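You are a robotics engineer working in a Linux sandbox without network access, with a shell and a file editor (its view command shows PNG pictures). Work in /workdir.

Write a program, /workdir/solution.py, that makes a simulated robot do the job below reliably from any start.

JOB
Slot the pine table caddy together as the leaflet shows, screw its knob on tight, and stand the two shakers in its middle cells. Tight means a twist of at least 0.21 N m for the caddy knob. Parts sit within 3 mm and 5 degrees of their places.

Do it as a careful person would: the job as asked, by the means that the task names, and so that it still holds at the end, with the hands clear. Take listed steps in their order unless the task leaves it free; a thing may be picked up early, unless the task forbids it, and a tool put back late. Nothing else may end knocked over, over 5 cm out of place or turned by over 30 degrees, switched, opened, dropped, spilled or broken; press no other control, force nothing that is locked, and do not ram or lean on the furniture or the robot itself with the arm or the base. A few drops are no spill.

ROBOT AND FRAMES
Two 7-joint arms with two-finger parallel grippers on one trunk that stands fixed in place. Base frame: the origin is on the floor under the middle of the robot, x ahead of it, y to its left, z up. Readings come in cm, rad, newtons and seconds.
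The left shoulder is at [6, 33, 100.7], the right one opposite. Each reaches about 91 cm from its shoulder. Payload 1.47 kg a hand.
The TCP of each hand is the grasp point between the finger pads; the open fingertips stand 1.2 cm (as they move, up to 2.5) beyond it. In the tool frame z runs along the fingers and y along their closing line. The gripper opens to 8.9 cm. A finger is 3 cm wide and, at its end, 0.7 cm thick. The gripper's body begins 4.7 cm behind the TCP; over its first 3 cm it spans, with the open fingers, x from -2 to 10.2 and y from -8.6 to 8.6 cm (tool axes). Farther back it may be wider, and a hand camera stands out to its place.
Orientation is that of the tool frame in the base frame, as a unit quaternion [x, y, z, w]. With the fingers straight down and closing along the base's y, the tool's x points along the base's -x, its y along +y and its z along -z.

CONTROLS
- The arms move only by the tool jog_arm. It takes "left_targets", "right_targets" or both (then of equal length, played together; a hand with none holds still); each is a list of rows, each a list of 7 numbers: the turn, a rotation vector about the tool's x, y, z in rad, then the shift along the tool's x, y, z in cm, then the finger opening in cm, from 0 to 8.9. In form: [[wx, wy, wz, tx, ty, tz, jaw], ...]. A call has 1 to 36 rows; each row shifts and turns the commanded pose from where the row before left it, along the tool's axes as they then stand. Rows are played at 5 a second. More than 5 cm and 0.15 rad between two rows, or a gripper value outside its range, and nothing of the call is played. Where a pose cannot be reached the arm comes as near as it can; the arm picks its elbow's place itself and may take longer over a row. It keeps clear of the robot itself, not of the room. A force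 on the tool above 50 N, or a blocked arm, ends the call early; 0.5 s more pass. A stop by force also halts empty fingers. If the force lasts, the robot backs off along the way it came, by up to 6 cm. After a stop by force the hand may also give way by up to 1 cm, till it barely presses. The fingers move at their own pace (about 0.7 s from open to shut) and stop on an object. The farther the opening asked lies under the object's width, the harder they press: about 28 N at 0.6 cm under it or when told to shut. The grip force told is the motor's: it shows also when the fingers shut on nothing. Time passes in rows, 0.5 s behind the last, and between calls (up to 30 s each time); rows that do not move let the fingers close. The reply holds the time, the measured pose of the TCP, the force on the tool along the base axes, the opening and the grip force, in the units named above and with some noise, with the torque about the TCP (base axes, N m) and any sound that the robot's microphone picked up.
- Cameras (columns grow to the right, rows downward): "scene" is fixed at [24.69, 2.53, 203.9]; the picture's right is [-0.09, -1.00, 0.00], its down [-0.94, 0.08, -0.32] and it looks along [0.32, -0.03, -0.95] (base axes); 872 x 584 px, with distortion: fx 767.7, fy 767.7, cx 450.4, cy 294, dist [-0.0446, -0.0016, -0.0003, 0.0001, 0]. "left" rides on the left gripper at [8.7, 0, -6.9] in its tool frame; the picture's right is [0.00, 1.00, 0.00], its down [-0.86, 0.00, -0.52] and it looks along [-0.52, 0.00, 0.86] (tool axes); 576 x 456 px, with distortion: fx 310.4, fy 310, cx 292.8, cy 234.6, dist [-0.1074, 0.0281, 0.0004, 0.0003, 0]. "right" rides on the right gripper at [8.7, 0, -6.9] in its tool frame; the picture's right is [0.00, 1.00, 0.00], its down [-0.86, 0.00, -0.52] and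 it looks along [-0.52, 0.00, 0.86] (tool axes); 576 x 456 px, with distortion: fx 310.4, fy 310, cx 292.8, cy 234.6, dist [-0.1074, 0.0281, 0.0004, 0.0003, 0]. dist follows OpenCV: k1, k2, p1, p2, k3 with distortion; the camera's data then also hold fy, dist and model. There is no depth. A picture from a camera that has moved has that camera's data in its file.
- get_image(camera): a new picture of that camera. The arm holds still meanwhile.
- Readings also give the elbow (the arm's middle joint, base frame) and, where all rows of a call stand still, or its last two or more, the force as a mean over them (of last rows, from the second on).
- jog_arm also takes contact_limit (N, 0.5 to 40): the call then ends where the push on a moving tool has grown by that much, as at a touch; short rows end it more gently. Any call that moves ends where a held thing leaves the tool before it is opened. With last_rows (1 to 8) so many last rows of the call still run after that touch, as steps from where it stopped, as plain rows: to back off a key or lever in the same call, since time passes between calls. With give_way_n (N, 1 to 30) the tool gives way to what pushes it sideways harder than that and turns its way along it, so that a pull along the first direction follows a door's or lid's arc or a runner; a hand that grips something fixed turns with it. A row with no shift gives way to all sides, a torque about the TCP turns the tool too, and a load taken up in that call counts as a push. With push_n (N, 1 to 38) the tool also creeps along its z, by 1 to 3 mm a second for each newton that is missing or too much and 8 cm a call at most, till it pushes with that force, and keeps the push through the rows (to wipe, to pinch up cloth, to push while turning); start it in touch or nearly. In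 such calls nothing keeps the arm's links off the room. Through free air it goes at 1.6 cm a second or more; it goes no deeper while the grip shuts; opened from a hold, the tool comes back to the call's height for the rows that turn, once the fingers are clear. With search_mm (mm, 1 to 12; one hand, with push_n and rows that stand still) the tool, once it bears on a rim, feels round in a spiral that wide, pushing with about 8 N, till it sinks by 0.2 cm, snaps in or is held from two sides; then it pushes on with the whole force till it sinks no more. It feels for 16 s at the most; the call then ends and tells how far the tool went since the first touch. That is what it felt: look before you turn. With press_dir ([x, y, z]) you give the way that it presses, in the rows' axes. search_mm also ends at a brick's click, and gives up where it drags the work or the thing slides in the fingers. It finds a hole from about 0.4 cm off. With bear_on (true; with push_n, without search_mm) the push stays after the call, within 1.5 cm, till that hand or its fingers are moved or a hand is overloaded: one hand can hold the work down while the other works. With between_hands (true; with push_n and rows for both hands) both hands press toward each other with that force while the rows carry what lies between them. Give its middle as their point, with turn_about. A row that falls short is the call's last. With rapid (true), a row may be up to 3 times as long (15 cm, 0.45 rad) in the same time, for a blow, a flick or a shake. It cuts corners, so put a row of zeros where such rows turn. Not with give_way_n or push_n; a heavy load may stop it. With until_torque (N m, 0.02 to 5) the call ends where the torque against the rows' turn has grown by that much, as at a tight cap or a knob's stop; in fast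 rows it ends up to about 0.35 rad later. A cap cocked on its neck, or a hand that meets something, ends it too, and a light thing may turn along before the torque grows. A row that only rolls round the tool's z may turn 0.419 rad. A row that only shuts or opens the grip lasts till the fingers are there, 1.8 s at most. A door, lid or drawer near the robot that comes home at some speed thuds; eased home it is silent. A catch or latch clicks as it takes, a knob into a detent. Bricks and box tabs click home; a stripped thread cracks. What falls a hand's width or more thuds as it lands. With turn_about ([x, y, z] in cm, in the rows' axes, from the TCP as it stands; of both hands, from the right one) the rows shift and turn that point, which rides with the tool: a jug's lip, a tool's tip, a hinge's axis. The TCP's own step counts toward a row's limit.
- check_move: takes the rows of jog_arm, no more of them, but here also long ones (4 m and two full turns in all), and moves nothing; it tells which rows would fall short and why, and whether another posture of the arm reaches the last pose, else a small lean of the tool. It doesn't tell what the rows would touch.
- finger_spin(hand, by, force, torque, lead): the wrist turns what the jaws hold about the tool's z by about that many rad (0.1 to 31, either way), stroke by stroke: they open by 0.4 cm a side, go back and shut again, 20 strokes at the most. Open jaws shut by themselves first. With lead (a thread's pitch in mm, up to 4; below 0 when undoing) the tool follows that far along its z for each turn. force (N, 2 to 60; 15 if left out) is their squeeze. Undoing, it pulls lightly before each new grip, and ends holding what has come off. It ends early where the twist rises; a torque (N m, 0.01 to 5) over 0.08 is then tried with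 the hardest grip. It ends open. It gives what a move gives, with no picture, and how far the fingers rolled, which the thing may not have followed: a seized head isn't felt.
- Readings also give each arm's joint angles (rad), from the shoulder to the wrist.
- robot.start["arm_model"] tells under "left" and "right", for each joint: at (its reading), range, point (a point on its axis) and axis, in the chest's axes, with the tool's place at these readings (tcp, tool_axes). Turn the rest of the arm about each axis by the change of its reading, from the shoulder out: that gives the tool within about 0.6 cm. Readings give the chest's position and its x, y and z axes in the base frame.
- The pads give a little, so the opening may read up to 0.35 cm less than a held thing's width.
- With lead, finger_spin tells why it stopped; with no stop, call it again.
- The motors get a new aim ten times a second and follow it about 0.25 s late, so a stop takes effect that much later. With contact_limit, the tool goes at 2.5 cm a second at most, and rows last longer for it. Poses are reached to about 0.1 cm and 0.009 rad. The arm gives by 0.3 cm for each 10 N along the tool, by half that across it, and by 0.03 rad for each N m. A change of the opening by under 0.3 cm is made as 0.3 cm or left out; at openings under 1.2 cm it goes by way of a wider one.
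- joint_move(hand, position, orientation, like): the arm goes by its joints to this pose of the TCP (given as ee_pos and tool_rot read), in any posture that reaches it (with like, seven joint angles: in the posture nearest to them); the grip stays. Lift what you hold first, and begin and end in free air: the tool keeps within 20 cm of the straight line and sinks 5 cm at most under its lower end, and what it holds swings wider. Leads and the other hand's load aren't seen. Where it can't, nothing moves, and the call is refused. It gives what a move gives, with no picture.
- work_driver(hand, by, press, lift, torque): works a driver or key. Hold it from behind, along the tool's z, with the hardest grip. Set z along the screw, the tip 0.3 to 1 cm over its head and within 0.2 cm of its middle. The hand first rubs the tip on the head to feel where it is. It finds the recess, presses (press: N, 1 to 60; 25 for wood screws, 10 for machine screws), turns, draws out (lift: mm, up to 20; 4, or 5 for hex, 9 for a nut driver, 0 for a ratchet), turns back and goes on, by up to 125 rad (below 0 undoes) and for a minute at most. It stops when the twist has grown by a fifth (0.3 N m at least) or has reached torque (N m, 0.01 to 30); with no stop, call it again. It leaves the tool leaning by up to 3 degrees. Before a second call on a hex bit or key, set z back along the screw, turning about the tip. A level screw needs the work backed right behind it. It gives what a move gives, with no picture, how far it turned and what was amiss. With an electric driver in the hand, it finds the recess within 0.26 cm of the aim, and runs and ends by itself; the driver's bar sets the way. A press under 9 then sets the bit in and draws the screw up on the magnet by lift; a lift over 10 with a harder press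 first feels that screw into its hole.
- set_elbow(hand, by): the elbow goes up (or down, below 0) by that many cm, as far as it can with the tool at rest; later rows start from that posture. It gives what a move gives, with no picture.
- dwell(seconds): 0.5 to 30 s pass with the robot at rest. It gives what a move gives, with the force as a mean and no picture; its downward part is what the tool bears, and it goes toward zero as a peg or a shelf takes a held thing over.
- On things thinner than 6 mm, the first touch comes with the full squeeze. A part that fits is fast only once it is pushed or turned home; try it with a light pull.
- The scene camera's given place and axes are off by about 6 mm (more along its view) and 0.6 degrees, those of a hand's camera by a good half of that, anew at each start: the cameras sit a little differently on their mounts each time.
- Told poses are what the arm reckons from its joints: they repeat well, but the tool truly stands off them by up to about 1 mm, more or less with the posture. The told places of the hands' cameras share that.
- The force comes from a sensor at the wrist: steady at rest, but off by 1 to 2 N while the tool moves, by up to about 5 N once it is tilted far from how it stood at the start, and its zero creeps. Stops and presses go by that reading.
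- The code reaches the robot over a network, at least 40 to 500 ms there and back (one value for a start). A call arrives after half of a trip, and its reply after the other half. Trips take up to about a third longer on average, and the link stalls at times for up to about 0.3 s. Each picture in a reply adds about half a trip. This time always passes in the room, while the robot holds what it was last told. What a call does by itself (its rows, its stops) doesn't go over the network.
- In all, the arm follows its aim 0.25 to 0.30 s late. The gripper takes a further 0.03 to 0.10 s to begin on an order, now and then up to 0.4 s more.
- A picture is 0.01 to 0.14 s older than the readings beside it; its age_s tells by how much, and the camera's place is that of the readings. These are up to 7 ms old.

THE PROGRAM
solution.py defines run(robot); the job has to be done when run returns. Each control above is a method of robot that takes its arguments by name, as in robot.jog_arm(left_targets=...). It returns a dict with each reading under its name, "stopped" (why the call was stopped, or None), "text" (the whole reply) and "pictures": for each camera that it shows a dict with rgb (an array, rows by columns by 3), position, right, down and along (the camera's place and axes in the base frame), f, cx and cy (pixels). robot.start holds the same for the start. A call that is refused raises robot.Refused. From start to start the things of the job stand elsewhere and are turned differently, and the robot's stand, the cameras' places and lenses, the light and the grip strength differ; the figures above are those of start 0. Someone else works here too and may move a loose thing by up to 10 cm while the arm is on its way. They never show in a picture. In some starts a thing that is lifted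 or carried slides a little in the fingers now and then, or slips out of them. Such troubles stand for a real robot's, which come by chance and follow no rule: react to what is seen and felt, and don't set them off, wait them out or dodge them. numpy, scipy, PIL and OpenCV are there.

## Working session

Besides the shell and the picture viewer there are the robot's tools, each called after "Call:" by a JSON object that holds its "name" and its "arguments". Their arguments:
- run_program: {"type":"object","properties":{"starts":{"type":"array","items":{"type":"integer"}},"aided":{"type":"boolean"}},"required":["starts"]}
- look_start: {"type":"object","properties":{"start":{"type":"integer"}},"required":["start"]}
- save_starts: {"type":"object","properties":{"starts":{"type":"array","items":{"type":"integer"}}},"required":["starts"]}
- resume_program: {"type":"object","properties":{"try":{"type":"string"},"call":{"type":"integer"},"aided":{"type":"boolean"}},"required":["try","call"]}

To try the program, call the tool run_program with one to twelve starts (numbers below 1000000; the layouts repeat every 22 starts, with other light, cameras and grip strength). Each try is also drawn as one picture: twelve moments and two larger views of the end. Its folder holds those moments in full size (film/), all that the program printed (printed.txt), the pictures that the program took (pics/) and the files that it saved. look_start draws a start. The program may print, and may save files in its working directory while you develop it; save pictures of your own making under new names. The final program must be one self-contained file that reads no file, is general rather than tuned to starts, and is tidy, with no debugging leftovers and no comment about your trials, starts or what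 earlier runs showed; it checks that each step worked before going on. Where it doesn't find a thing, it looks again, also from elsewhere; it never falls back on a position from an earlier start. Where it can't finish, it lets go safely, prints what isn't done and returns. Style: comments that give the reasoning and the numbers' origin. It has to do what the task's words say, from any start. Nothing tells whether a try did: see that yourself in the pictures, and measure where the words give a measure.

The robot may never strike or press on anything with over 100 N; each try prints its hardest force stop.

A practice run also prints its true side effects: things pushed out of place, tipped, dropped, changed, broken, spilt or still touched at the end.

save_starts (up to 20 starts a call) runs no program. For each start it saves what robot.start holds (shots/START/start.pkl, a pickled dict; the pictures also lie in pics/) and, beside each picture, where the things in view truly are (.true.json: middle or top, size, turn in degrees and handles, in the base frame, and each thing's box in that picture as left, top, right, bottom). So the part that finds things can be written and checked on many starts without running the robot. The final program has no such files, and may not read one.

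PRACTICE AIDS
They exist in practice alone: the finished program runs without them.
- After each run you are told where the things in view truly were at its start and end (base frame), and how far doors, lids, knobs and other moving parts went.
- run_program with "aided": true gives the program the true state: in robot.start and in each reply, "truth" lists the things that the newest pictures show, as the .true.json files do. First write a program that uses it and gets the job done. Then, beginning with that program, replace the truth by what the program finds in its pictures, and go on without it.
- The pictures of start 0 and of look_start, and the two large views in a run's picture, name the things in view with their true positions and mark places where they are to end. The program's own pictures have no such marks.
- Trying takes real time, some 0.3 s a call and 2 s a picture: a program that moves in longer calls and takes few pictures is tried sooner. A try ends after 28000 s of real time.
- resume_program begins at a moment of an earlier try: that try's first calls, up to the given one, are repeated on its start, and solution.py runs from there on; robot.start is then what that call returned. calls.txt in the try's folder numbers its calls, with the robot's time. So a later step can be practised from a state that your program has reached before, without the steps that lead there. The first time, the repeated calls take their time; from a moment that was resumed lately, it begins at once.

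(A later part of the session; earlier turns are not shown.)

```bash
cd /workdir; cat src/40_scene.py
```

```text
# ---------------------------------------------------------------- what is where

# How far a fit may move things, as standard deviations (cm, rad).
UPRIGHT = vec(0.5, 0.5, 0.15, 0, 0, 3 * DEG)
LOOSE = vec(0.5, 0.5, 0.5, 6 * DEG, 6 * DEG, 6 * DEG)
ARM_ERROR = vec(0.05, 0.05, 0.05, 0.001, 0.001, 0.001)
MOUNT_ERROR = vec(0.5, 0.5, 0.5, 0.01, 0.01, 0.01)
SHOWN = 0.3     # things that are there score 0.4 to 0.8 in a picture, look-alikes under 0.25


def is_turned(body):
    return isinstance(body.shapes[0], Turned)


def lean(body):
    return angle_between(body.world().R[:, 2], EZ)


def stands(body):
    return lean(body) < 25 * DEG


def lying(body, height):
    """A turned body on its side about the origin, its top toward x, on a face at this height.
    The knob's bulb is thicker than its foot; a shaker's cap is thinner than its glass."""
    tilt, middle = (86, 1.42) if body.shapes is KNOB else (92, 1.9)
    R = rot(EY * tilt * DEG)
    return Frame(EZ * (height + middle) - R @ body.pivot, R)


class Scene:
    """The program's belief about the table, kept up to date from pictures."""

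    def __init__(self):
        self.mat = Body("cutting board", MAT)
        # The leaflet leans back from just behind the cutting board; the hands stay out of there.
        steps = [block(x, 60, -45, 45, -2, z) for x, z in ((19, 6), (22, 14), (25, 27))]
        self.backdrop = Body("leaflet", steps, parent=self.mat)
        self.floor = new_floor()
        self.long_rack, long_boards = new_rack("long rack", 19, 15.6, [
            ("side rail", SIDE_RAIL, -6), ("side rail", SIDE_RAIL, 0),
            ("middle rail", MIDDLE_RAIL, 6)])
        self.short_rack, self.cross_boards = new_rack("short rack", 11, 19.2, [
            ("cross board", CROSS_BOARD, y) for y in (7.8, 2.6, -2.6, -7.8)])
        self.side_rails, self.middle_rail = long_boards[:2], long_boards[2]
        self.boards = long_boards + self.cross_boards
        self.knob = new_knob()
        self.shakers = [new_shaker(), new_shaker()]
        self.known = []     # the bodies that have been found
        self.missed = collections.defaultdict(list)     # where each got lost, then where it wasn't
        self.scores = {}    # for the last fit: {body: (agreement of its edges, points seen)}

    def top(self):
        """Height of the cutting board's top."""
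        return self.mat.t[2]

    def support(self, point):
        """Height of what is under a point: the caddy's floor, the cutting board or the table."""
        on_mat, on_floor = ((np.abs(b.world().into(point)) < b.high)[:2].all()
                            for b in (self.mat, self.floor))
        return self.top() + (FLOOR_THICK if on_floor else 0 if on_mat else -MAT_THICK)

    def family(self, body):
        """A body and all that rides with it."""
        return [b for b in dict.fromkeys([body, *self.boards, self.knob, *self.shakers])
                if body in b.chain()]

    def besides(self, bodies):
        return [b for b in self.known if b not in bodies]

    def forget(self, body):
        if body in self.known:
            self.missed[body].append(body.middle())
        self.known = self.besides(self.family(body))

    def room(self, points, ignore=()):
        """Each point's distance from the table and all that is on it."""
        table = points[:, 2] - self.top() + MAT_THICK + 100 * (self.mat in ignore)
        bodies = [b for b in [*self.known, self.backdrop] if b not in ignore]
        return np.min([table, *(body.distance(points) for body in bodies)], 0)

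    def clearance(self, balls, ignore=()):
        return (self.room(balls[:, :3], ignore) - balls[:, 3]).min(initial=np.inf)

    # -- fitting

    def lay(self, body):
        """Give a lying turned body the height and slant at which it rests on what is under it."""
        pose, shape = body.world(), body.shapes[0]
        h = np.linspace(0.4, shape.h[-1] - 0.4, 15)
        drops, half = np.arange(1.5, -3.0, -0.04), shape.radius(h)[:, None] / 2
        centres = pose.out(h[:, None] * EZ)[:, None] + drops[:, None] * EZ
        # Only its underside is tested: what it merely lies against doesn't carry it.
        room = self.room((centres - half[..., None] * EZ).reshape(-1, 3), [body])
        touch = room.reshape(len(h), -1) < half
        touch[:, -1] = True
        z = centres[np.arange(len(h)), touch.argmax(1), 2]
        # It lies on the two points, one each side of its middle, that hold the middle highest.
        middle = body.pivot[2]
        slopes = [(z[i], (z[j] - z[i]) / (h[j] - h[i]), h[i])
                  for i in range(8) for j in range(8, 15)]
        height, slope = max((z0 + slope * (middle - h0), slope) for z0, slope, h0 in slopes)
        R = spin(heading(pose.R[:, 2])) @ rot(EY * np.arccos(np.clip(slope, -0.6, 0.6)))
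        body.put(Frame(np.r_[body.middle()[:2], height] - R @ body.pivot, R))

    def settle(self, body, views, wide=1.0):
        """Fit a body and what rides with it to the views; returns how well it shows (0 to 1)."""
        group = self.family(body)
        others, shift = self.besides(group), (wide, 0.125)
        if body.tipped:
            sweep(views, group, others, body, {0: shift, 1: shift, 2: shift}, 24)
            sweep(views, group, others, body, {k: (9 * DEG, 1.5 * DEG) for k in (3, 4, 5)})
            free = LOOSE
        elif stands(body):
            turn = {} if is_turned(body) else {5: (3 * DEG, 0.75 * DEG)}
            sweep(views, group, others, body, {0: shift, 1: shift, 2: (0.3, 0.3), **turn}, 24)
            free = UPRIGHT
        else:
            for _ in range(2):      # its own x axis points down
                self.lay(body)
                sweep(views, group, others, body, {1: shift, 2: shift, 3: (12 * DEG, 3 * DEG)}, 24)
            self.lay(body)
            free = vec(0.1, 0.5, 0.5, 6 * DEG, 1.5 * DEG, 0)
        self.adjust(views, group, {body: free})
        return self.judge(group, views)

    def adjust(self, views, bodies, free, blurs=(2, 1.2, 0.8)):
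        """Fit the bodies to the views; those that ride with another keep within their play."""
        riders = [b for b in bodies if b.home]
        self.scores = fit(views, bodies, self.known, {**{b: b.play for b in riders}, **free}, blurs,
                          {b: b.home for b in riders if b not in free})

    def judge(self, bodies, views):
        """One figure for the edges (of the last fit) and the colours of some bodies."""
        seen = sum(self.scores[b][1] for b in bodies)
        edges = sum(self.scores[b][0] * self.scores[b][1] for b in bodies) / (seen + 10)
        shown = [b for b in bodies if self.scores[b][1] > 0.1 * seen] or bodies
        colours = np.mean([colour_match(views, b, self.known) for b in shown])
        return edges * max(ramp(colours, 0.15, 0.6), ramp(edges, 0.5, 0.8))

    def calibrate(self, views):
        """Find the cameras' mounting errors: all views have to show the same rigid things.
        Returns how well the floor, and the worst board in each rack, then fit."""
        roots = [self.mat, self.floor, self.long_rack, self.short_rack]
        bodies = sum(map(self.family, roots), [])
        for view in views:
            ranges = {2: (1.2, 0.3), 3: (0.05, 0.005), 4: (0.05, 0.005)}
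            sweep([view], bodies, [], view.slack, ranges, 24)
            fit([view], bodies, [], {view.slack: 2 * MOUNT_ERROR}, (3, 1.5))
        free = {**{v.mount: MOUNT_ERROR for v in views}, **{v.slack: ARM_ERROR for v in views},
                **{b: UPRIGHT * [1, 1, 4, 1, 1, 1] for b in roots}}
        self.adjust(views, bodies, free, (1.5,))
        for view in views:
            view.slack.put(Frame())
        self.adjust(views, bodies, free)
        self.mat.t[2] = self.floor.t[2]     # the floor's edges are the sharper ones
        return {root: min(self.scores[b][0] for b in self.family(root)[1:] or [root])
                for root in roots[1:]}

    # -- searching

    def find_mat(self, views):
        """The green rectangle; the height at which it has its true size is its height."""
        green = np.any([Plan(view).colour(75.0, "green") > 127 for view in views], 0)
        mask = cv2.morphologyEx(green.astype(np.uint8), cv2.MORPH_OPEN, np.ones((3, 3)))
        # Things that stand on the board cut its green into pieces, so join these first.
        _, labels, stats, _ = cv2.connectedComponentsWithStats(cv2.dilate(mask, np.ones((15, 15))))
        if len(stats) < 2:
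            return False
        i, j = np.nonzero(mask * (labels == 1 + np.argmax(stats[1:, cv2.CC_STAT_AREA])))
        corners = cv2.boxPoints(cv2.minAreaRect(np.c_[Plan.X[i], Plan.Y[j]].astype(np.float32)))
        short, long = sorted([corners[1] - corners[0], corners[2] - corners[1]], key=norm)
        scale = norm(short) / 33
        if not (0.8 < scale < 1.25 and abs(norm(long) - 72) < 12):
            return False
        eye = np.mean([v.camera().t for v in views], 0)
        self.mat.put(Frame(eye + (np.r_[corners.mean(0), 75.0] - eye) / scale,
                           spin(wrap(heading(short), np.pi))))
        self.known = [self.mat]
        sweep(views, [self.mat], [], self.mat, {1: (2, 0.2), 2: (2.4, 0.2)})
        # The cameras aren't calibrated yet, so each view may be off by their mounting error.
        free = {self.mat: UPRIGHT * [4, 4, 20, 1, 1, 1], **{v.slack: MOUNT_ERROR for v in views}}
        return fit(views, [self.mat], [], free, (5, 3, 2, 1))[self.mat][0] > SHOWN

    def rests(self, body):
        """The usual ways for a body to rest: (pose about the origin, yaws, whether aslant)."""
        top = self.top()
        if is_turned(body):
            return [(Frame(EZ * top), [0.0], False), (Frame(EZ * (top - MAT_THICK)), [0.0], False),
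                    (lying(body, top - MAT_THICK / 2), np.arange(0, 360, 10) * DEG, False)]
        board, period = body in self.boards, 360 if body is self.long_rack else 180
        return [(Frame(EZ * (top + RACK_BASE * board)), np.arange(0, period, 4) * DEG, board)]

    def rests_after_fall(self, body):
        """What has fallen may also be on a rack, in the caddy or on top of it, and aslant."""
        def resting(turn, z, step):
            R = rot(turn * DEG)
            pose = Frame(EZ * (self.top() + z) - R @ body.pivot, R)
            return pose, np.arange(0, 360, step) * DEG, True

        if body in self.boards:
            return [resting(90 * EX, z + body.high[1], 4) for z in (0, 1.8, 6.7)]
        top, yaws = self.top(), np.arange(0, 360, 10) * DEG
        return ([(Frame(EZ * (top + FLOOR_THICK)), [0.0], False), resting(180 * EY, 4.5, 360)]
                + [(lying(body, top + z), yaws, False) for z in (1.3, 7)]
                + [resting(tilt * EY, z, 10) for tilt in (30, 60, 120, 150) for z in (4, 7)])

    def near_mat(self, points, body):
        """Whether the body could have come to lie there. The table's front edge, which looks like
        a board, is 3 to 5 cm before the cutting board's."""
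        x, y, _ = self.mat.into(points).T
        return (x > (-16 if body in self.boards else -22)) & (x < 16.5) & (np.abs(y) < 62)

    def possible(self, body):
        """Whether the body would rest on something near the cutting board, and be in nothing."""
        pose, ignore = body.world(), [self.mat, self.backdrop, *self.family(body)]
        if body.tipped:
            rests = -0.6 < self.clearance(pose.carry(body.balls), ignore[1:]) < 0.8
        else:
            standing = is_turned(body) and stands(body)
            rests = not standing or abs(pose.t[2] - self.support(pose.t)) < 0.8
        # Boards are thinner than the overlap that is let pass, so their middle line is tested too.
        core = pose.out(body.pivot + np.linspace(-0.7, 0.7, 9)[:, None] * EX * body.high)
        return (rests and self.near_mat(body.middle(), body)
                and (self.room(core, ignore) < 0.15).mean() < 0.4
                and self.clearance(pose.carry(body.balls), ignore) > -1.05)

    def unlikely(self, body):
        """What is taken off a body's score for being far from where it got lost, or at a place
        where a closer look has already failed to show it."""
        lost, *wrong = [norm((body.middle() - place)[:2]) for place in self.missed[body]] or [0]
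        return 0.004 * max(lost - 10, 0) + 0.08 * sum(distance < 3 for distance in wrong)

    def novelty(self, body, plans):
        """The share of the body's edges in the pictures that no known thing accounts for."""
        new = total = 1e-9
        for plan in plans:
            edges, z = Edges(plan.view, self.family(body), self.known, 3), round(self.top())
            old = plan.explained(z)[plan.cells(z, edges.points(), edges.tangents)]
            new, total = new + edges.agreement() @ ~old, total + edges.agreement().sum()
        return new / total

    def find(self, body, views, fallen=False):
        """Search the views for a body, fitting the best few places. Returns how well it shows."""
        # A board's long edges fit many things, so more is asked of it.
        needed = SHOWN * (1.3 if body in self.boards else 1)
        best = -np.inf, 0.0, body.world(), False
        self.forget(body)
        body.home, plans = None, [Plan(view, self.known) for view in views]
        for pose, body.tipped in self.candidates(body, views, fallen):
            body.put(pose)
            score = self.settle(body, views, 1.2 if fallen and is_turned(body) else 0.6)
            if score > max(needed, best[0]) and self.possible(body):
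                # A rack that is mistaken by one slot fits well, but for one board.
                fits = [self.scores[b] for b in self.family(body)]
                gaps = sum(seen > 80 and agreement < 0.12 for agreement, seen in fits)
                rank = 0.5 ** gaps * score * (0.4 + 0.6 * self.novelty(body, plans))
                rank -= self.unlikely(body)
                if rank > best[0]:
                    best = rank, score, body.world(), body.tipped
            if best[0] > 0.5:
                break
        rank, score, pose, body.tipped = best
        body.put(pose)
        self.known += self.family(body) if score else []
        return max(rank, 0.01) if score else 0.0

    def candidates(self, body, views, fallen):
        """Likely poses for a body, each with whether it is aslant; the usual ones come first."""
        yield from self.places(body, views, self.rests(body))
        if body in self.boards or fallen and is_turned(body):
            yield from self.places(body, views, self.rests_after_fall(body))
        if body in self.boards:
            yield from self.leanings(body, views)

    def places(self, body, views, rests):
        """Poses for a body by templates of its rests, seen from above."""
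        hits, queue = [[] for _ in rests], []
        for view in views:
            plan = Plan(view, self.known)
            for (rest, yaws, _), found in zip(rests, hits):
                body.put(rest)
                for score, place in plan.search(template(self.family(body)), yaws, 25):
                    body.put(place @ rest)
                    found.append((score - self.unlikely(body), place))
        for (rest, _, body.tipped), found in zip(rests, hits):
            places = []
            for score, place in sorted(found, key=lambda hit: -hit[0]):
                body.put(place @ rest)
                new = all(np.greater(place.apart(p), (1.0, 20 * DEG)).any() for p in places)
                if new and len(places) < 4 and (
                        self.near_mat(body.middle(), body) if body.tipped else self.possible(body)):
                    queue.append((0.3 * len(places) - score, body.world(), body.tipped))
                    places.append(place)
        return [entry[1:] for entry in sorted(queue, key=lambda entry: entry[0])[:16]]

    def leanings(self, board, views):
        """Poses for a board that leans in any way: straight edges that nothing accounts for are
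        sought near where it got lost, then its outline along them."""
        z, lost = round(self.top()) + 3, self.missed[board][0]
        plans = [Plan(view, self.known, 0) for view in views]
        edges = straight_edges(plans, z, self.top() + np.arange(-0.6, 13, 0.4), lambda p: (
            self.near_mat(p, board) & (norm((p - lost)[:, :2], axis=1) < 28)))
        hits = []
        for score, pose in (board_along(edge, board, plans, z) for edge in edges[:40]):
            if -2 < self.clearance(pose.carry(board.balls), [self.backdrop]) < 2:
                hits.append((score, pose))
        return [(pose, True) for _, pose in sorted(hits, key=lambda hit: -hit[0])[:10]]
```

```bash
cd /workdir; cat src/50_arm.py
```

```text
# ---------------------------------------------------------------- the arms

# From the arm model: TCP to wrist along and across the tool; the two long links, and how far
# each is kinked from the axis that it rolls about.
HAND_LENGTH, WRIST_OFFSET = 24.7, 7.6
UPPER_ARM, FOREARM, KINKS = 29.77, 35.12, vec(10.2, 12.7) * DEG
STRETCH = UPPER_ARM + FOREARM - 1.5     # the elbow is never made quite straight
CAMERA = vec(8.7, 0, -6.9)              # in the tool frame
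CAMERA_TILT = 31 * DEG                  # the tool's tilt at which the camera looks straight down


class Dropped(Trouble):
    """A held thing has left the fingers."""

    def __init__(self, body):
        super().__init__(f"the {body.name} slipped out of the fingers")
        self.body = body


class Refusal(Trouble):
    """The robot didn't take an order."""


class Arm:
    def __init__(self, robot, side):
        self.robot, self.side, self.sign = robot, side, 1 if side == "left" else -1
        start = robot.start
        model = start["arm_model"][side]
        chest = Frame(start["chest position"], np.array(start["chest axes"]).T)
        self.q0, self.limits = np.array(model["at"]), np.array(model["range"]).T
        self.joints, self.axes = chest.out(model["point"]), unit(model["axis"] @ chest.R.T)
        self.tool0 = chest @ Frame(model["tcp"], np.array(model["tool_axes"]).T)
        self.shoulder = self.joints[0]
        aside = self.shoulder + vec(44, 16 * self.sign, 0)     # beside the work, above all of it
        self.rest = Frame(aside, tool_axes(self.azimuth(aside), 15 * DEG))
        self.tool, self.mount = Frame(), Frame()    # measured pose; the camera's mounting error
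        self.pinch = Frame(parent=self.tool)        # a held thing rides with this and may slide
        self.held, self.other = None, None
        self.taken_at = None                        # the tool's pose when it took what it holds
        self.jaw, self.jaw_sent = OPEN, None        # the opening asked for
        self.read(start)

    def read(self, reply):
        turn = Rotation.from_quat(reply[self.side + "_tool_rot"]).as_matrix()
        self.tool.put(Frame(reply[self.side + "_ee_pos"], turn))
        self.q = np.array(reply[self.side + "_joint angles"])
        self.gap = reply[self.side + "_finger_gap"]

    # -- what the arm can reach

    def links(self, q):
        """The tool's pose, and each joint's axis and place."""
        link, axes, points = Frame(), [], []
        for joint, axis, angle in zip(self.joints, self.axes, q - self.q0):
            axes.append(link.R @ axis)
            points.append(link.out(joint))
            R = rot(axis * angle)
            link = link @ Frame(joint - R @ joint, R)
        return link @ self.tool0, np.array(axes), np.array(points)

    def solve(self, pose):
        """Joint angles, elbow and wrist for a pose (or a stack), with the elbow straight up. The
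        wrist is bent down or sideways if that takes at most 2 rad of forearm roll, else up."""
        down, up = self._solve(pose, 1), self._solve(pose, -1)
        return [np.where(np.abs(down[0][..., 4:5]) < 2, a, b) for a, b in zip(down, up)]

    def posture(self, pose):
        return self.solve(pose)[0]

    def _solve(self, pose, bend):
        x, z = pose.R[..., 0], pose.R[..., 2]
        flange = pose.t - HAND_LENGTH * z - self.shoulder
        offset = square_to(unit(flange * [1, 1, 0]) + EZ, z)
        for _ in range(5):      # the wrist's place and the forearm's direction depend on each other
            wrist = flange - WRIST_OFFSET * offset
            cosine = (dot(wrist, wrist) - UPPER_ARM ** 2 - FOREARM ** 2) / (2 * UPPER_ARM * FOREARM)
            elbow = np.arccos(np.clip(cosine, -1, 1))
            lift = (np.arccos(unit(wrist)[..., 2]) - KINKS[0]
                    - np.arctan2(FOREARM * np.sin(elbow), UPPER_ARM + FOREARM * np.cos(elbow)))
            elbow += KINKS.sum()
            ahead, pitch = unit(wrist * [1, 1, 0]), (lift + elbow)[..., None]
            forearm = np.sin(pitch) * ahead + np.cos(pitch) * EZ
            offset = unit(offset + 2 * bend * square_to(forearm, z))
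        under = np.cos(pitch) * ahead - np.sin(pitch) * EZ
        mirror = -self.sign
        q = np.stack([mirror * heading(ahead), lift, 0 * lift, elbow,
                      mirror * angle_about(forearm, under, bend * square_to(z, forearm)),
                      bend * np.arccos(np.clip(dot(forearm, z), -1, 1)),
                      mirror * angle_about(z, offset, x)], -1)
        upper = lift[..., None] + KINKS[0]
        return (q, self.shoulder + UPPER_ARM * (np.sin(upper) * ahead + np.cos(upper) * EZ),
                self.shoulder + wrist)

    def follow(self, q, poses):
        """The joint angles after a path, or None if it comes near a joint's limit or a straight
        wrist, where the arm would wind itself up. The arm moves its joints as little as it can."""
        weights = vec(1, 1, 1, 30, 30, 30)      # 1 rad counts as 30 cm
        low, high = self.limits + [[0.12], [-0.12]]
        for pose in [*poses, poses[-1]]:
            now, axes, points = self.links(q)
            J = (np.c_[np.cross(axes, now.t - points), axes] * weights).T
            miss = weights * np.r_[pose.t - now.t, rotvec(pose.R @ now.R.T)]
            q = q + J.T @ np.linalg.solve(J @ J.T + 0.3 * np.eye(6), miss)
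            if abs(q[5]) < 0.15 or np.any((q < low) | (q > high)):
                return None
        return q

    def azimuth(self, point):
        return heading(point - self.shoulder)

    def spare(self, pose):
        """How much farther (cm) the arm could stretch at this pose."""
        z = pose.R[..., 2]
        flange = pose.t - HAND_LENGTH * z - self.shoulder
        return STRETCH - norm(flange - WRIST_OFFSET * square_to(flange, z), axis=-1)

    def twist(self, pose):
        """How far the hand is turned from having its camera on the side away from the shoulder."""
        return wrap(heading(np.cross(EZ, pose.R[:, 1])) - self.azimuth(pose.t))

    def strain(self, poses, rise=0.0):
        """How awkward each pose and the way up from it are for this arm; infinite if too much."""
        low = poses if isinstance(poses, Frame) else stack(poses)
        both = stack([low, low.moved(EZ * np.reshape(rise, (-1, 1)))])
        (q, _, wrist), spare = self.solve(both), self.spare(both)
        roll, bend, turn = q[..., 4], q[..., 5], q[..., 6]
        camera_up, fingers_up = low.R[:, 2, 0], low.R[:, 2, 2]
        # How far hand and wrist reach toward the other arm's half of the table.
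        crossing = (0.02 * np.maximum(10 - self.sign * low.t[:, 1], 0)
                    + 0.08 * np.maximum(5 - self.sign * wrist[..., 1], 0))
        cost = (0.025 * np.maximum(7 - spare, 0) ** 2 + (turn / 1.9) ** 4 + 0.25 * roll ** 2
                + 3 * (bend < 0) + (0.35 / np.maximum(np.abs(bend), 0.17)) ** 3
                + (1 + fingers_up) ** 2 + crossing)
        bad = ((spare < -0.3) | (np.abs(turn) > 2.6) | (np.abs(bend) < 0.12) | (bend < -1.4)
               | (q[..., 3] > 2.9) | (camera_up < -0.6) | (fingers_up > 0.1))
        return np.where(bad, np.inf, cost).max(0)

    def path(self, a, b):
        """Close poses from a to b, turning the way that keeps the last joint within its range."""
        yaws = [self.azimuth(p.t) + self.twist(p) for p in (a, b)]
        a, b = (Frame(p.t, spin(-yaw) @ p.R) for p, yaw in zip((a, b), yaws))
        distance, angle = a.apart(b)
        n = int(max(distance / 1.5, angle / (6 * DEG), abs(yaws[1] - yaws[0]) / (6 * DEG))) + 1
        poses = [(a.toward(b, s), yaws[0] + s * (yaws[1] - yaws[0]))
                 for s in np.arange(1, n + 1) / n]
        return [self.leaned(Frame(p.t, spin(yaw) @ p.R)) for p, yaw in poses]

    def leaned(self, pose):
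        """The pose, leaned toward the shoulder as far as it takes to bring it within reach."""
        axis = spin(self.azimuth(pose.t)) @ -EY
        for _ in range(40):
            if self.spare(pose) >= -0.3:
                break
            pose = Frame(pose.t, rot(axis * DEG) @ pose.R)
        return pose

    def balls(self, *poses, gap=None):
        """Hand, wrist and forearm as balls in the base frame: at these poses, or as they are."""
        hand = hand_balls(round(self.gap if gap is None else gap, 1))
        elbows, wrists = self.solve(stack(poses))[1:] if poses else self.links(self.q)[2][3:5, None]
        forearm = [np.c_[wrists + s * (elbows - wrists), np.full(len(wrists), radius)]
                   for s, radius in ((0, 6.5), (0.25, 5.5), (0.5, 5.5), (0.75, 5.5))]
        return np.vstack([pose.carry(hand) for pose in poses or [self.tool]] + forearm)

    def load(self, *poses):
        """The held thing as balls: with the tool at these poses, or as it is."""
        if not self.held:
            return np.zeros((0, 4))
        return np.vstack([(pose @ self.in_hand()).carry(self.held.balls)
                          for pose in poses or [self.tool]])

    def sag(self):
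        """How far the held thing can sink unnoticed. It can slide as far as the pads overlap it,
        and a board that is held off its middle then also swings, so that one end droops."""
        if not self.held or is_turned(self.held):
            return 1.2 if self.held else 0.0
        lever = norm((self.held.middle() - self.pinch.world().t)[:2])
        return 3.0 + 2 * min(lever, 2.2)

    def swept(self, *poses, gap=None):
        """The room to keep free for the arm and for its load, which may have slid down."""
        load = self.load(*poses)
        return np.vstack([self.balls(*poses, gap=gap), load, load - vec(0, 0, self.sag(), 0)])

    def over_source(self, height):
        """The tool's pose over where the load came from, with its underside at this height."""
        low = (self.load(self.taken_at) @ vec(0, 0, 1, -1)).min()
        return self.taken_at.moved(EZ * (height - low))

    def in_hand(self):
        return self.pinch @ self.held

    # -- moving

    def call(self, control, **arguments):
        try:
            reply = getattr(self.robot, control)(**arguments)
        except self.robot.Refused as refusal:
            raise Refusal(f"{control} was refused: {refusal}") from None
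        self.read(reply)
        self.other.read(reply)
        stopped = reply["stopped"] or ""
        if "left the tool" in stopped and control == "jog_arm":
            self.call("dwell", seconds=0.6)     # the fingers need that long to close on nothing
        for arm in (self, self.other):
            if arm.held and arm.gap < 0.25:
                raise Dropped(arm.let_go())
        return stopped

    def play(self, rows, **options):
        """Play rows of (turn, shift); returns why they were stopped, if they were."""
        if self.jaw != self.jaw_sent:       # a row of its own lasts till the fingers are there
            rows = [np.zeros(6), *rows]
        rows, self.jaw_sent = [[*map(float, row), float(self.jaw)] for row in rows], self.jaw
        for first in range(0, len(rows), 36):
            targets = {self.side + "_targets": rows[first:first + 36]}
            stopped = self.call("jog_arm", **targets, **options)
            if stopped:
                return stopped
        return ""

    def rows(self, leg, pace):
        """Rows along a list of poses, starting and ending gently."""
        turn = 0.1 if self.held else 0.14       # a row may turn 0.15 rad
        effort = np.cumsum([0] + [max(np.divide(a.apart(b), (pace, turn))) + 1e-9
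                                  for a, b in zip(leg, leg[1:])])
        full = int(np.ceil(effort[-1] - 1.25))
        steps = [0.5] + [1] * full + [0.5, 0.25] if effort[-1] > 0.6 else [1]
        marks = np.interp(np.cumsum(steps) / sum(steps) * effort[-1], effort, np.arange(len(leg)))
        index = np.minimum(marks.astype(int), len(leg) - 2)
        poses = [leg[0]] + [leg[i].toward(leg[i + 1], m - i) for i, m in zip(index, marks)]
        moves = [a.inverse() @ b for a, b in zip(poses, poses[1:])]
        return [np.r_[rotvec(move.R), move.t] for move in moves]

    def move(self, *legs, pace=None, **options):
        """Go through poses, or lists of poses that are passed without slowing down."""
        rows, at = [], self.tool.world()
        for leg in legs:
            leg = [at, *(leg if isinstance(leg, list) else [leg])]
            rows += self.rows(leg, pace or (3.0 if self.held else 4.5))
            at = leg[-1]
        # A row at rest lets the arm, which follows 0.3 s late, arrive before it is read.
        return self.play(rows + [np.zeros(6)], **options)

    def go(self, *legs, **options):
        """A move through free air that has to arrive."""
        goal = legs[-1][-1] if isinstance(legs[-1], list) else legs[-1]
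        stopped = self.move(*legs, **options)
        if "passed its limit" in stopped:
            raise Trouble(f"the {self.side} hand met something: {stopped}")
        if not self.at(goal) and self.at(goal, 1.5, 6 * DEG):
            stopped = self.move(goal, **options)
        if not self.at(goal):
            raise Trouble(f"the {self.side} hand didn't arrive: {stopped or 'it fell short'}")

    def at(self, pose, distance=0.35, angle=1.3 * DEG):
        return np.all(np.less(self.tool.apart(pose), (distance, angle)))

    def feel(self, goal, force, pace=0.3, enough=0.0):
        """Go straight on till something resists; returns how much of the way is left.

        The force reading wavers while the tool moves, so a stop with more than `enough` of
        the way left counts only if a second try gets no farther.
        """
        way, left = unit(goal.t - self.tool.t), np.inf
        for _ in range(5):
            stopped = self.move(goal, pace=pace, contact_limit=force)
            before, left = left, (goal.t - self.tool.t) @ way
            if not stopped or left <= enough or before - left < 0.1:
                break
        return left

    def swing_to(self, pose, like=None):
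        """Go by the joints, as a rule into the elbow-up posture; only for poses in free air."""
        like = self.posture(pose) if like is None else like
        self.call("joint_move", hand=self.side, position=pose.t.tolist(), like=like.tolist(),
                  orientation=Rotation.from_matrix(pose.R).as_quat().tolist())

    def busy(self):
        return self.held or self.jaw == 0

    def set_jaw(self, opening):
        self.jaw, self.jaw_sent = opening, None
        self.play([])

    def hold(self, body, point):
        """Note that the body is in the fingers, which touch it round this point."""
        pose = body.world()
        self.pinch.put(Frame(point, self.tool.R), self.tool)
        body.put(pose, self.pinch)
        self.pinch.t[1] = 0     # the fingers have centred it
        if body.shapes is SHAKER:   # and they turn a cylinder square to them
            R = swing(body.R[:, 2], square_to(body.R[:, 2], EY))
            body.t, body.R = R @ body.t, R @ body.R
        self.held, self.taken_at = body, self.tool.world()
        body.home, body.tipped = None, False

    def let_go(self):
        body, self.held = self.held, None
        body.put(body.world())
        return body

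    def look(self):
        picture = self.robot.get_image(camera=self.side)["pictures"][self.side]
        hands = [Body("hand", hand_shapes(round(arm.gap, 1)), arm.tool.t, arm.tool.R)
                 for arm in (self, self.other)]
        return View(picture, self.mount, hands)


def camera_pose(target, yaw, slope, distance, raised=0.0):
    """The tool pose that puts the camera `distance` from a target, seeing it `slope` from the
    vertical toward `yaw`, and `raised` above the picture's middle, clear of the fingers."""
    R = tool_axes(yaw, CAMERA_TILT + slope - raised)
    return Frame(target - distance * tool_axes(yaw, slope)[:, 2] - R @ CAMERA, R)
```

```bash
cd /workdir; cat src/60_crew.py
```

```text
# ---------------------------------------------------------------- getting about and looking

SAFE = 1.5      # room kept round hand and load while they travel
APART = 2.5     # room kept between the two arms


class NoWay(Trouble):
    """A hand is boxed in."""


def between(a, b):
    """The least room between two sets of balls."""
    b = b[(np.abs(b[:, :3] - a[:, :3].mean(0)) < np.ptp(a[:, :3], axis=0) + 20).all(1)]
    return (cdist(a[:, :3], b[:, :3]) - a[:, 3:] - b[:, 3]).min(initial=20.0)


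class Crew:
    """Both arms, moving among the things of the scene and keeping the scene up to date."""

    def __init__(self, robot):
        self.scene = Scene()
        self.arms = left, right = Arm(robot, "left"), Arm(robot, "right")
        left.other, right.other = right, left
        self.worker = None      # the arm that last took something
        self.making_way = False
        self.doubtful = set()   # things that someone may have moved
        self.fallen = set()     # things that have slipped out of the fingers
        self.failures, self.dice = 0, np.random.default_rng(0)

    def whim(self, *shape):
        """Chance costs that grow with a step's failures, so that a new try isn't the same one."""
        return self.dice.random(shape) * min(self.failures, 3)

    def skim(self, arm, start, goal):
        """Poses from over the start to over the goal that keep a load as low as the things under
        it allow, so that it can't fall far; None if no height will do."""
        scene, low = self.scene, min(start.t[2], goal.t[2])
        first, last = (pose.moved(EZ * (low - pose.t[2])) for pose in (start, goal))
        poses, lifts, load = [first, *arm.path(first, last)], [0], scene.family(arm.held)
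        for pose in poses:
            lifts.append(max(lifts[-1] - 3, 0))
            while scene.clearance(arm.swept(arm.leaned(pose.moved(lifts[-1] * EZ))), load) < SAFE:
                lifts[-1] += 1
                if lifts[-1] > 30:
                    return None
        lifts = np.array(lifts[1:], float)
        lifts[[0, -1]] = np.maximum(lifts[[0, -1]], (start.t[2] - low, goal.t[2] - low))
        # One hump with sloping sides, a step wider than needed since the arm cuts corners.
        lifts = np.minimum(np.maximum.accumulate(lifts), np.maximum.accumulate(lifts[::-1])[::-1])
        steps = np.abs(np.arange(len(lifts)) - np.arange(len(lifts))[:, None])
        lifts = (lifts - 2.2 * np.maximum(steps - 1, 0)).max(1)
        return [arm.leaned(pose.moved(lift * EZ)) for pose, lift in zip(poses, lifts)]

    def ways(self, arm, start, goal, detour):
        """Ways between two poses, the better ones first, each as its legs (up, across, down).
        A detour draws the hand back toward its shoulder at one end or both."""
        def legs(*poses):
            return [[arm.leaned(a), *arm.path(a, b)] for a, b in zip(poses, poses[1:])
                    if np.any(np.greater(a.apart(b), (0.05, 0.3 * DEG)))]

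        across = arm.held and self.skim(arm, start, goal)
        if across:
            yield legs(start, across[0]), [across], legs(across[-1], goal)
        yield [], [[start, *arm.path(start, goal)]], []
        inward = spin(arm.azimuth(goal.t)) @ -EX
        for back, on in [(0, 0)] + [(0, 12), (12, 0), (12, 12), (20, 20)] * detour:
            for rise in np.arange(0, 26, 1.5):
                height = max(start.t[2], goal.t[2]) + rise
                a, b = (p.moved(EZ * (height - p.t[2])) for p in (start, goal))
                across = [a, a.moved(back * inward), b.moved(on * inward)]
                across += [goal.moved(on * inward), goal] * bool(on)
                yield legs(start, a), legs(*across) or [[b]], legs(b, goal) * (not on)

    def route(self, arm, goal, detour=False):
        """The first way to a pose that keeps clear of things and of the other arm, as
        (legs up and across, leg down); None if there is none."""
        start = arm.tool.world()
        ignore = self.scene.family(arm.held) if arm.held else []
        other = arm.other.swept()
        apart = min(APART, between(arm.swept(start), other) - 0.2)
        crossings = 0
        for up, across, down in self.ways(arm, start, goal, detour):
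            if self.scene.clearance(arm.swept(*sum(across, [])), ignore) >= SAFE - 0.1:
                if between(arm.swept(*sum(up + across + down, [])[::-2]), other) > apart:
                    return up + across, down
                crossings += 1
                if crossings > 2 and not detour:
                    break
        return None

    def free_way(self, arm, goal):
        """A route for which the other hand has made way if it had to and could."""
        way = self.route(arm, goal)
        if not way and self.make_way(arm.other):
            way = self.route(arm, goal)
        way = way or self.route(arm, goal, True)
        if not way:
            raise NoWay(f"there is no free way for the {arm.side} hand")
        return way

    def make_way(self, arm):
        """Withdraw a hand unless it is busy or is itself being waited for."""
        if arm.busy() or self.making_way:
            return False
        self.making_way = True
        try:
            self.withdraw(arm)
            return True
        except NoWay:
            return False
        finally:
            self.making_way = False

    def travel(self, arm, goal, jaw=None):
        """Take a hand to a pose, in a posture from which it can go on."""
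        if jaw is not None and not arm.held:
            arm.jaw = jaw
        if arm.at(goal, 0.1, 0.5 * DEG) and arm.jaw == arm.jaw_sent:
            return
        over, down = self.free_way(arm, goal)
        # The elbow drifts with every move, so an empty hand takes the chance to set it right.
        q = arm.follow(arm.q, sum(over + down, []))
        if q is None or not arm.held and np.abs(q - arm.posture(goal)).max() > 0.8:
            if self.swing_over(arm, goal):
                over, down = self.free_way(arm, goal)
        arm.go(*over)
        if down:
            arm.go(*down)

    def swing_over(self, arm, goal):
        """Go by the joints to a pose high over the goal; says whether that could be done."""
        scene, start = self.scene, arm.tool.world()
        ignore = scene.family(arm.held) if arm.held else []
        # Such a move may sink 5 cm under its lower end, and what is held hangs farther down.
        height = max(b.top() for b in scene.besides(ignore)) + 9 + 9 * bool(arm.held)
        start, high = (arm.leaned(p.moved(EZ * max(height - p.t[2], 0))) for p in (start, goal))
        inward = spin(arm.azimuth(goal.t)) @ -EX
        ends = [high.moved(back * inward) for back in (0, 5, -5, 12)]
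        rise = arm.path(arm.tool.world(), start)
        first = arm.follow(arm.q, rise)
        first = arm.q if first is None else first
        for end, cost in zip(ends, arm.strain(ends)):
            postures = np.linspace(first, arm.posture(end), 11)
            poses = [arm.links(q)[0] for q in postures]
            if cost == np.inf or scene.clearance(arm.swept(*poses[1:]), ignore) < SAFE + 1:
                continue
            near = between(arm.swept(*rise, *poses), arm.other.swept()) < APART + 1
            if near and not self.make_way(arm.other):
                continue
            if not arm.at(start, 1, 5 * DEG):
                arm.move(rise)
            # A swing that would dip or bulge too far to be allowed is made in two halves.
            dip = min(start.t[2], end.t[2]) - min(pose.t[2] for pose in poses)
            with contextlib.suppress(Refusal):
                if dip > 4 or norm(poses[5].t - (start.t + end.t) / 2) > 17:
                    arm.swing_to(poses[5], postures[5])
                arm.swing_to(end)
                return True
        return False

    def withdraw(self, arm):
        """Send a hand out of the way; with a load, over where that came from, so that it would
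        fall on the table if it slipped."""
        if arm.held:
            self.travel(arm, arm.leaned(arm.over_source(self.scene.top() + 12)))
        else:
            self.travel(arm, arm.rest, OPEN)

    # -- looking

    def vantage(self, arm, target, slopes, distance, avoid=None, merit=lambda _eye: 1):
        """The best pose to see a point from, as (cost, pose).

        avoid: balls to keep away from; merit: how good a place is for the camera, from 0 to 1.
        """
        choices = list(itertools.product(range(-75, 76, 15), slopes, (0, 4, 8), (7, 18)))
        toward = arm.azimuth(target)
        poses = [camera_pose(target, toward + turn * DEG, slope * DEG, distance + extra, up * DEG)
                 for turn, slope, extra, up in choices]
        costs = arm.strain(poses) + self.whim(len(poses)) + [
            0.1 * extra + 0.03 * (abs(slope - slopes[0]) + up) for _, slope, extra, up in choices]
        best = np.inf, None
        for i in np.argsort(costs):
            if costs[i] >= best[0]:
                break
            cost = costs[i] + 8 * (1 - merit(poses[i].out(CAMERA)))
            if cost < best[0] and self.is_free(arm, poses[i], avoid):
                best = cost, poses[i]
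        return best

    def is_free(self, arm, pose, avoid=None):
        balls = arm.balls(pose, gap=OPEN)
        return (self.scene.clearance(balls) > SAFE + 0.3
                and (avoid is None or between(balls, avoid) > APART + 0.5))

    def look(self, arm):
        """A picture. Loose things that should show in it and don't are noted as doubtful."""
        scene, view = self.scene, arm.look()
        for body in (*scene.shakers, scene.knob):
            loose = body in scene.known and not body.parent
            if loose and colour_match([view], body, scene.known, 1) < 0.15:
                self.doubtful.add(body)
        # The floor is loose till it carries a part; its slots tell whether it is still in place.
        floor = scene.floor
        bare = floor in scene.known and not floor.parent and not scene.family(floor)[1:]
        if bare and len(Edges(view, [floor], scene.known, 1).uv) > 70:
            if not self.sees(floor, [view], 0.7) and scene.scores[floor][0] < SHOWN:
                self.doubtful.add(floor)
        return view

    def look_at(self, target, slopes, distance):
        """Bring the camera that gets there best to a view of a point; returns its arm, if any."""
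        options = [(*self.vantage(arm, target, slopes, distance), arm)
                   for arm in self.arms if not arm.held]
        _, pose, arm = min(options, key=lambda option: option[0])
        if pose is None:
            return None
        self.travel(arm, pose, OPEN)
        self.worker = None
        return arm

    def sees(self, body, views, wide=1.0):
        """Whether the body, with what it rides on, shows about where it is believed to be.
        If so, the belief is corrected."""
        root = body.chain()[-1]
        group = self.scene.family(root)
        before = [Frame(b.t, b.R) for b in group]
        if self.scene.settle(root, views, wide) > SHOWN and (
                body is root or self.scene.judge([body], views) > 0.8 * SHOWN):
            return True
        for b, pose in zip(group, before):
            b.put(b.parent.world() @ pose if b.parent else pose, b.parent)
        return False

    def overview(self, spots):
        """Pictures straight down; each spot is the camera's place in the cutting board's axes."""
        views, self.worker = [], None
        for arm in self.arms:
            if arm.held and spots:
                self.withdraw(arm)
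        for x, y, height in spots:
            arm = self.arms[int(y < 0)]
            arm = arm.other if arm.held else arm
            # A hand that can't get past the other's load looks from nearer its own side.
            for shift in (0, 13, 26):
                spot = self.scene.mat.out((x, y + shift * arm.sign, 0))
                pose = arm.leaned(camera_pose(spot, 0, 0, height))
                with contextlib.suppress(NoWay):
                    if arm.strain([pose], -1) < np.inf:
                        self.travel(arm, pose, OPEN)
                        views.append(arm.look())
                        break
        return views

    def locate(self, body, views):
        """Find a thing anew: in the given views from above, else in others from nearer by."""
        scene, views, fallen = self.scene, list(views), body in self.fallen
        scene.forget(body)
        # Telling how a fallen thing leans takes pictures from places that aren't in one line.
        x, y, _ = np.clip(scene.mat.into(body.middle()), (-8, -30, 0), (0, 30, 0))
        rounds = [[(x - 11, y, 33), (x + 2, y, 33)] * fallen, [(-3, 9, 33), (-12, -9, 33)],
                  [(-8, 42, 38), (-8, -44, 38)], [(-13, 14, 33), (2, -22, 33)]]
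        for k, spots in enumerate(rounds):
            views = views[:2 * fallen or 2 * (k == 0)] + self.overview(spots)
            score = views and scene.find(body, views, fallen or k == 3)
            if score:
                # What shows poorly is confirmed from close by, and from another side.
                near = score < 1.6 * SHOWN and self.look_at(body.middle(), (15, 0, 30), 21)
                if not near or self.sees(body, [near.look()], 0.7):
                    return self.fallen.discard(body)
                scene.forget(body)
        raise Trouble(f"the {body.name} is nowhere to be seen")

    def lose(self, body):
        self.scene.forget(body)
        body.put(body.world())
        body.home, self.scene.missed[body] = None, [body.middle()]
        self.fallen.add(body)

    def take_stock(self):
        """Look over the whole table, and find what isn't where it was."""
        scene = self.scene
        views = self.overview([(-9, 19, 43), (-9, -22, 43)])
        if not views:
            raise NoWay("no hand can get over the table to look")
        racks = [rack for rack in (scene.long_rack, scene.short_rack) if scene.family(rack)[1:]]
        things = [scene.floor, *racks, *scene.shakers, scene.knob, *scene.boards]
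        loose = [b for b in things if b.parent is None]
        unseen = [b for b in loose if b in scene.known and not self.sees(b, views)]
        for rack in scene.long_rack, scene.short_rack:  # an empty one only has to be kept clear of
            if rack not in racks:
                self.sees(rack, views)
        # What has fallen comes first, as it may hide something that hasn't moved at all.
        for body in sorted(loose, key=lambda b: (b not in self.fallen, b in unseen)):
            group, points = scene.family(body), body.world().out(body.balls[:, :3])
            shown = max(view.shows(points, scene.besides(group)).mean() for view in views)
            if body in unseen and shown < 0.4:
                scene.known = scene.besides(group) + group
            elif body not in scene.known or body in unseen and not self.sees(body, views):
                for other in unseen:
                    if other is not body and is_turned(other) and not self.sees(other, views):
                        scene.forget(other)
                self.locate(body, views)
        self.doubtful.clear()

    def survey(self):
        """Find the cutting board and the kit, and calibrate both hand cameras on them."""
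        scene, needed = self.scene, SHOWN * (1.5 if self.failures < 2 else 1)
        # From 43 cm up, two pictures cover all of the table that the arms can work on.
        for x, y in ((60, 6), (56, -6), (56, 18)):
            for arm in self.arms:
                arm.swing_to(camera_pose(vec(x, y + 22 * arm.sign, 75), 0, 0, 43))
            views = [arm.look() for arm in self.arms]
            if scene.find_mat(views) and all(
                    scene.find(b, views) for b in (scene.floor, scene.long_rack, scene.short_rack)):
                break
        else:
            raise Trouble("the cutting board with the kit on it is nowhere to be seen")
        # Tilting and rolling a hand tells its camera's error from that of the things' places.
        for arm in self.arms:
            self.withdraw(arm.other)
            toward = arm.azimuth(scene.floor.t)
            place = scene.floor.t + spin(toward) @ vec(-14, 0, 21.5)
            poses = [Frame(place + 3 * EZ * bool(roll),
                           tool_axes(toward, tilt * DEG) @ spin(roll * DEG))
                     for tilt, roll in ((22, 80), (12, 0), (22, -80))]
            _, aslant = self.vantage(arm, scene.floor.t, (30, 25, 35), 30)
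            for pose in poses + [aslant] * bool(aslant):
                self.travel(arm, arm.leaned(pose), OPEN)
                views.append(arm.look())
        # Uncalibrated views can mislead the search, so what fits poorly afterwards is sought anew.
        for _ in range(3):
            poor = [body for body, score in scene.calibrate(views).items() if score < needed]
            if not poor or not all(scene.find(body, views[:2]) for body in poor):
                break
        if poor:
            raise Trouble(f"the pictures of the {poor[0].name} don't agree with each other")
        for body in (*scene.shakers, scene.knob):
            scene.forget(body)
        for body in (*scene.shakers, scene.knob):
            self.locate(body, views[:2])
```

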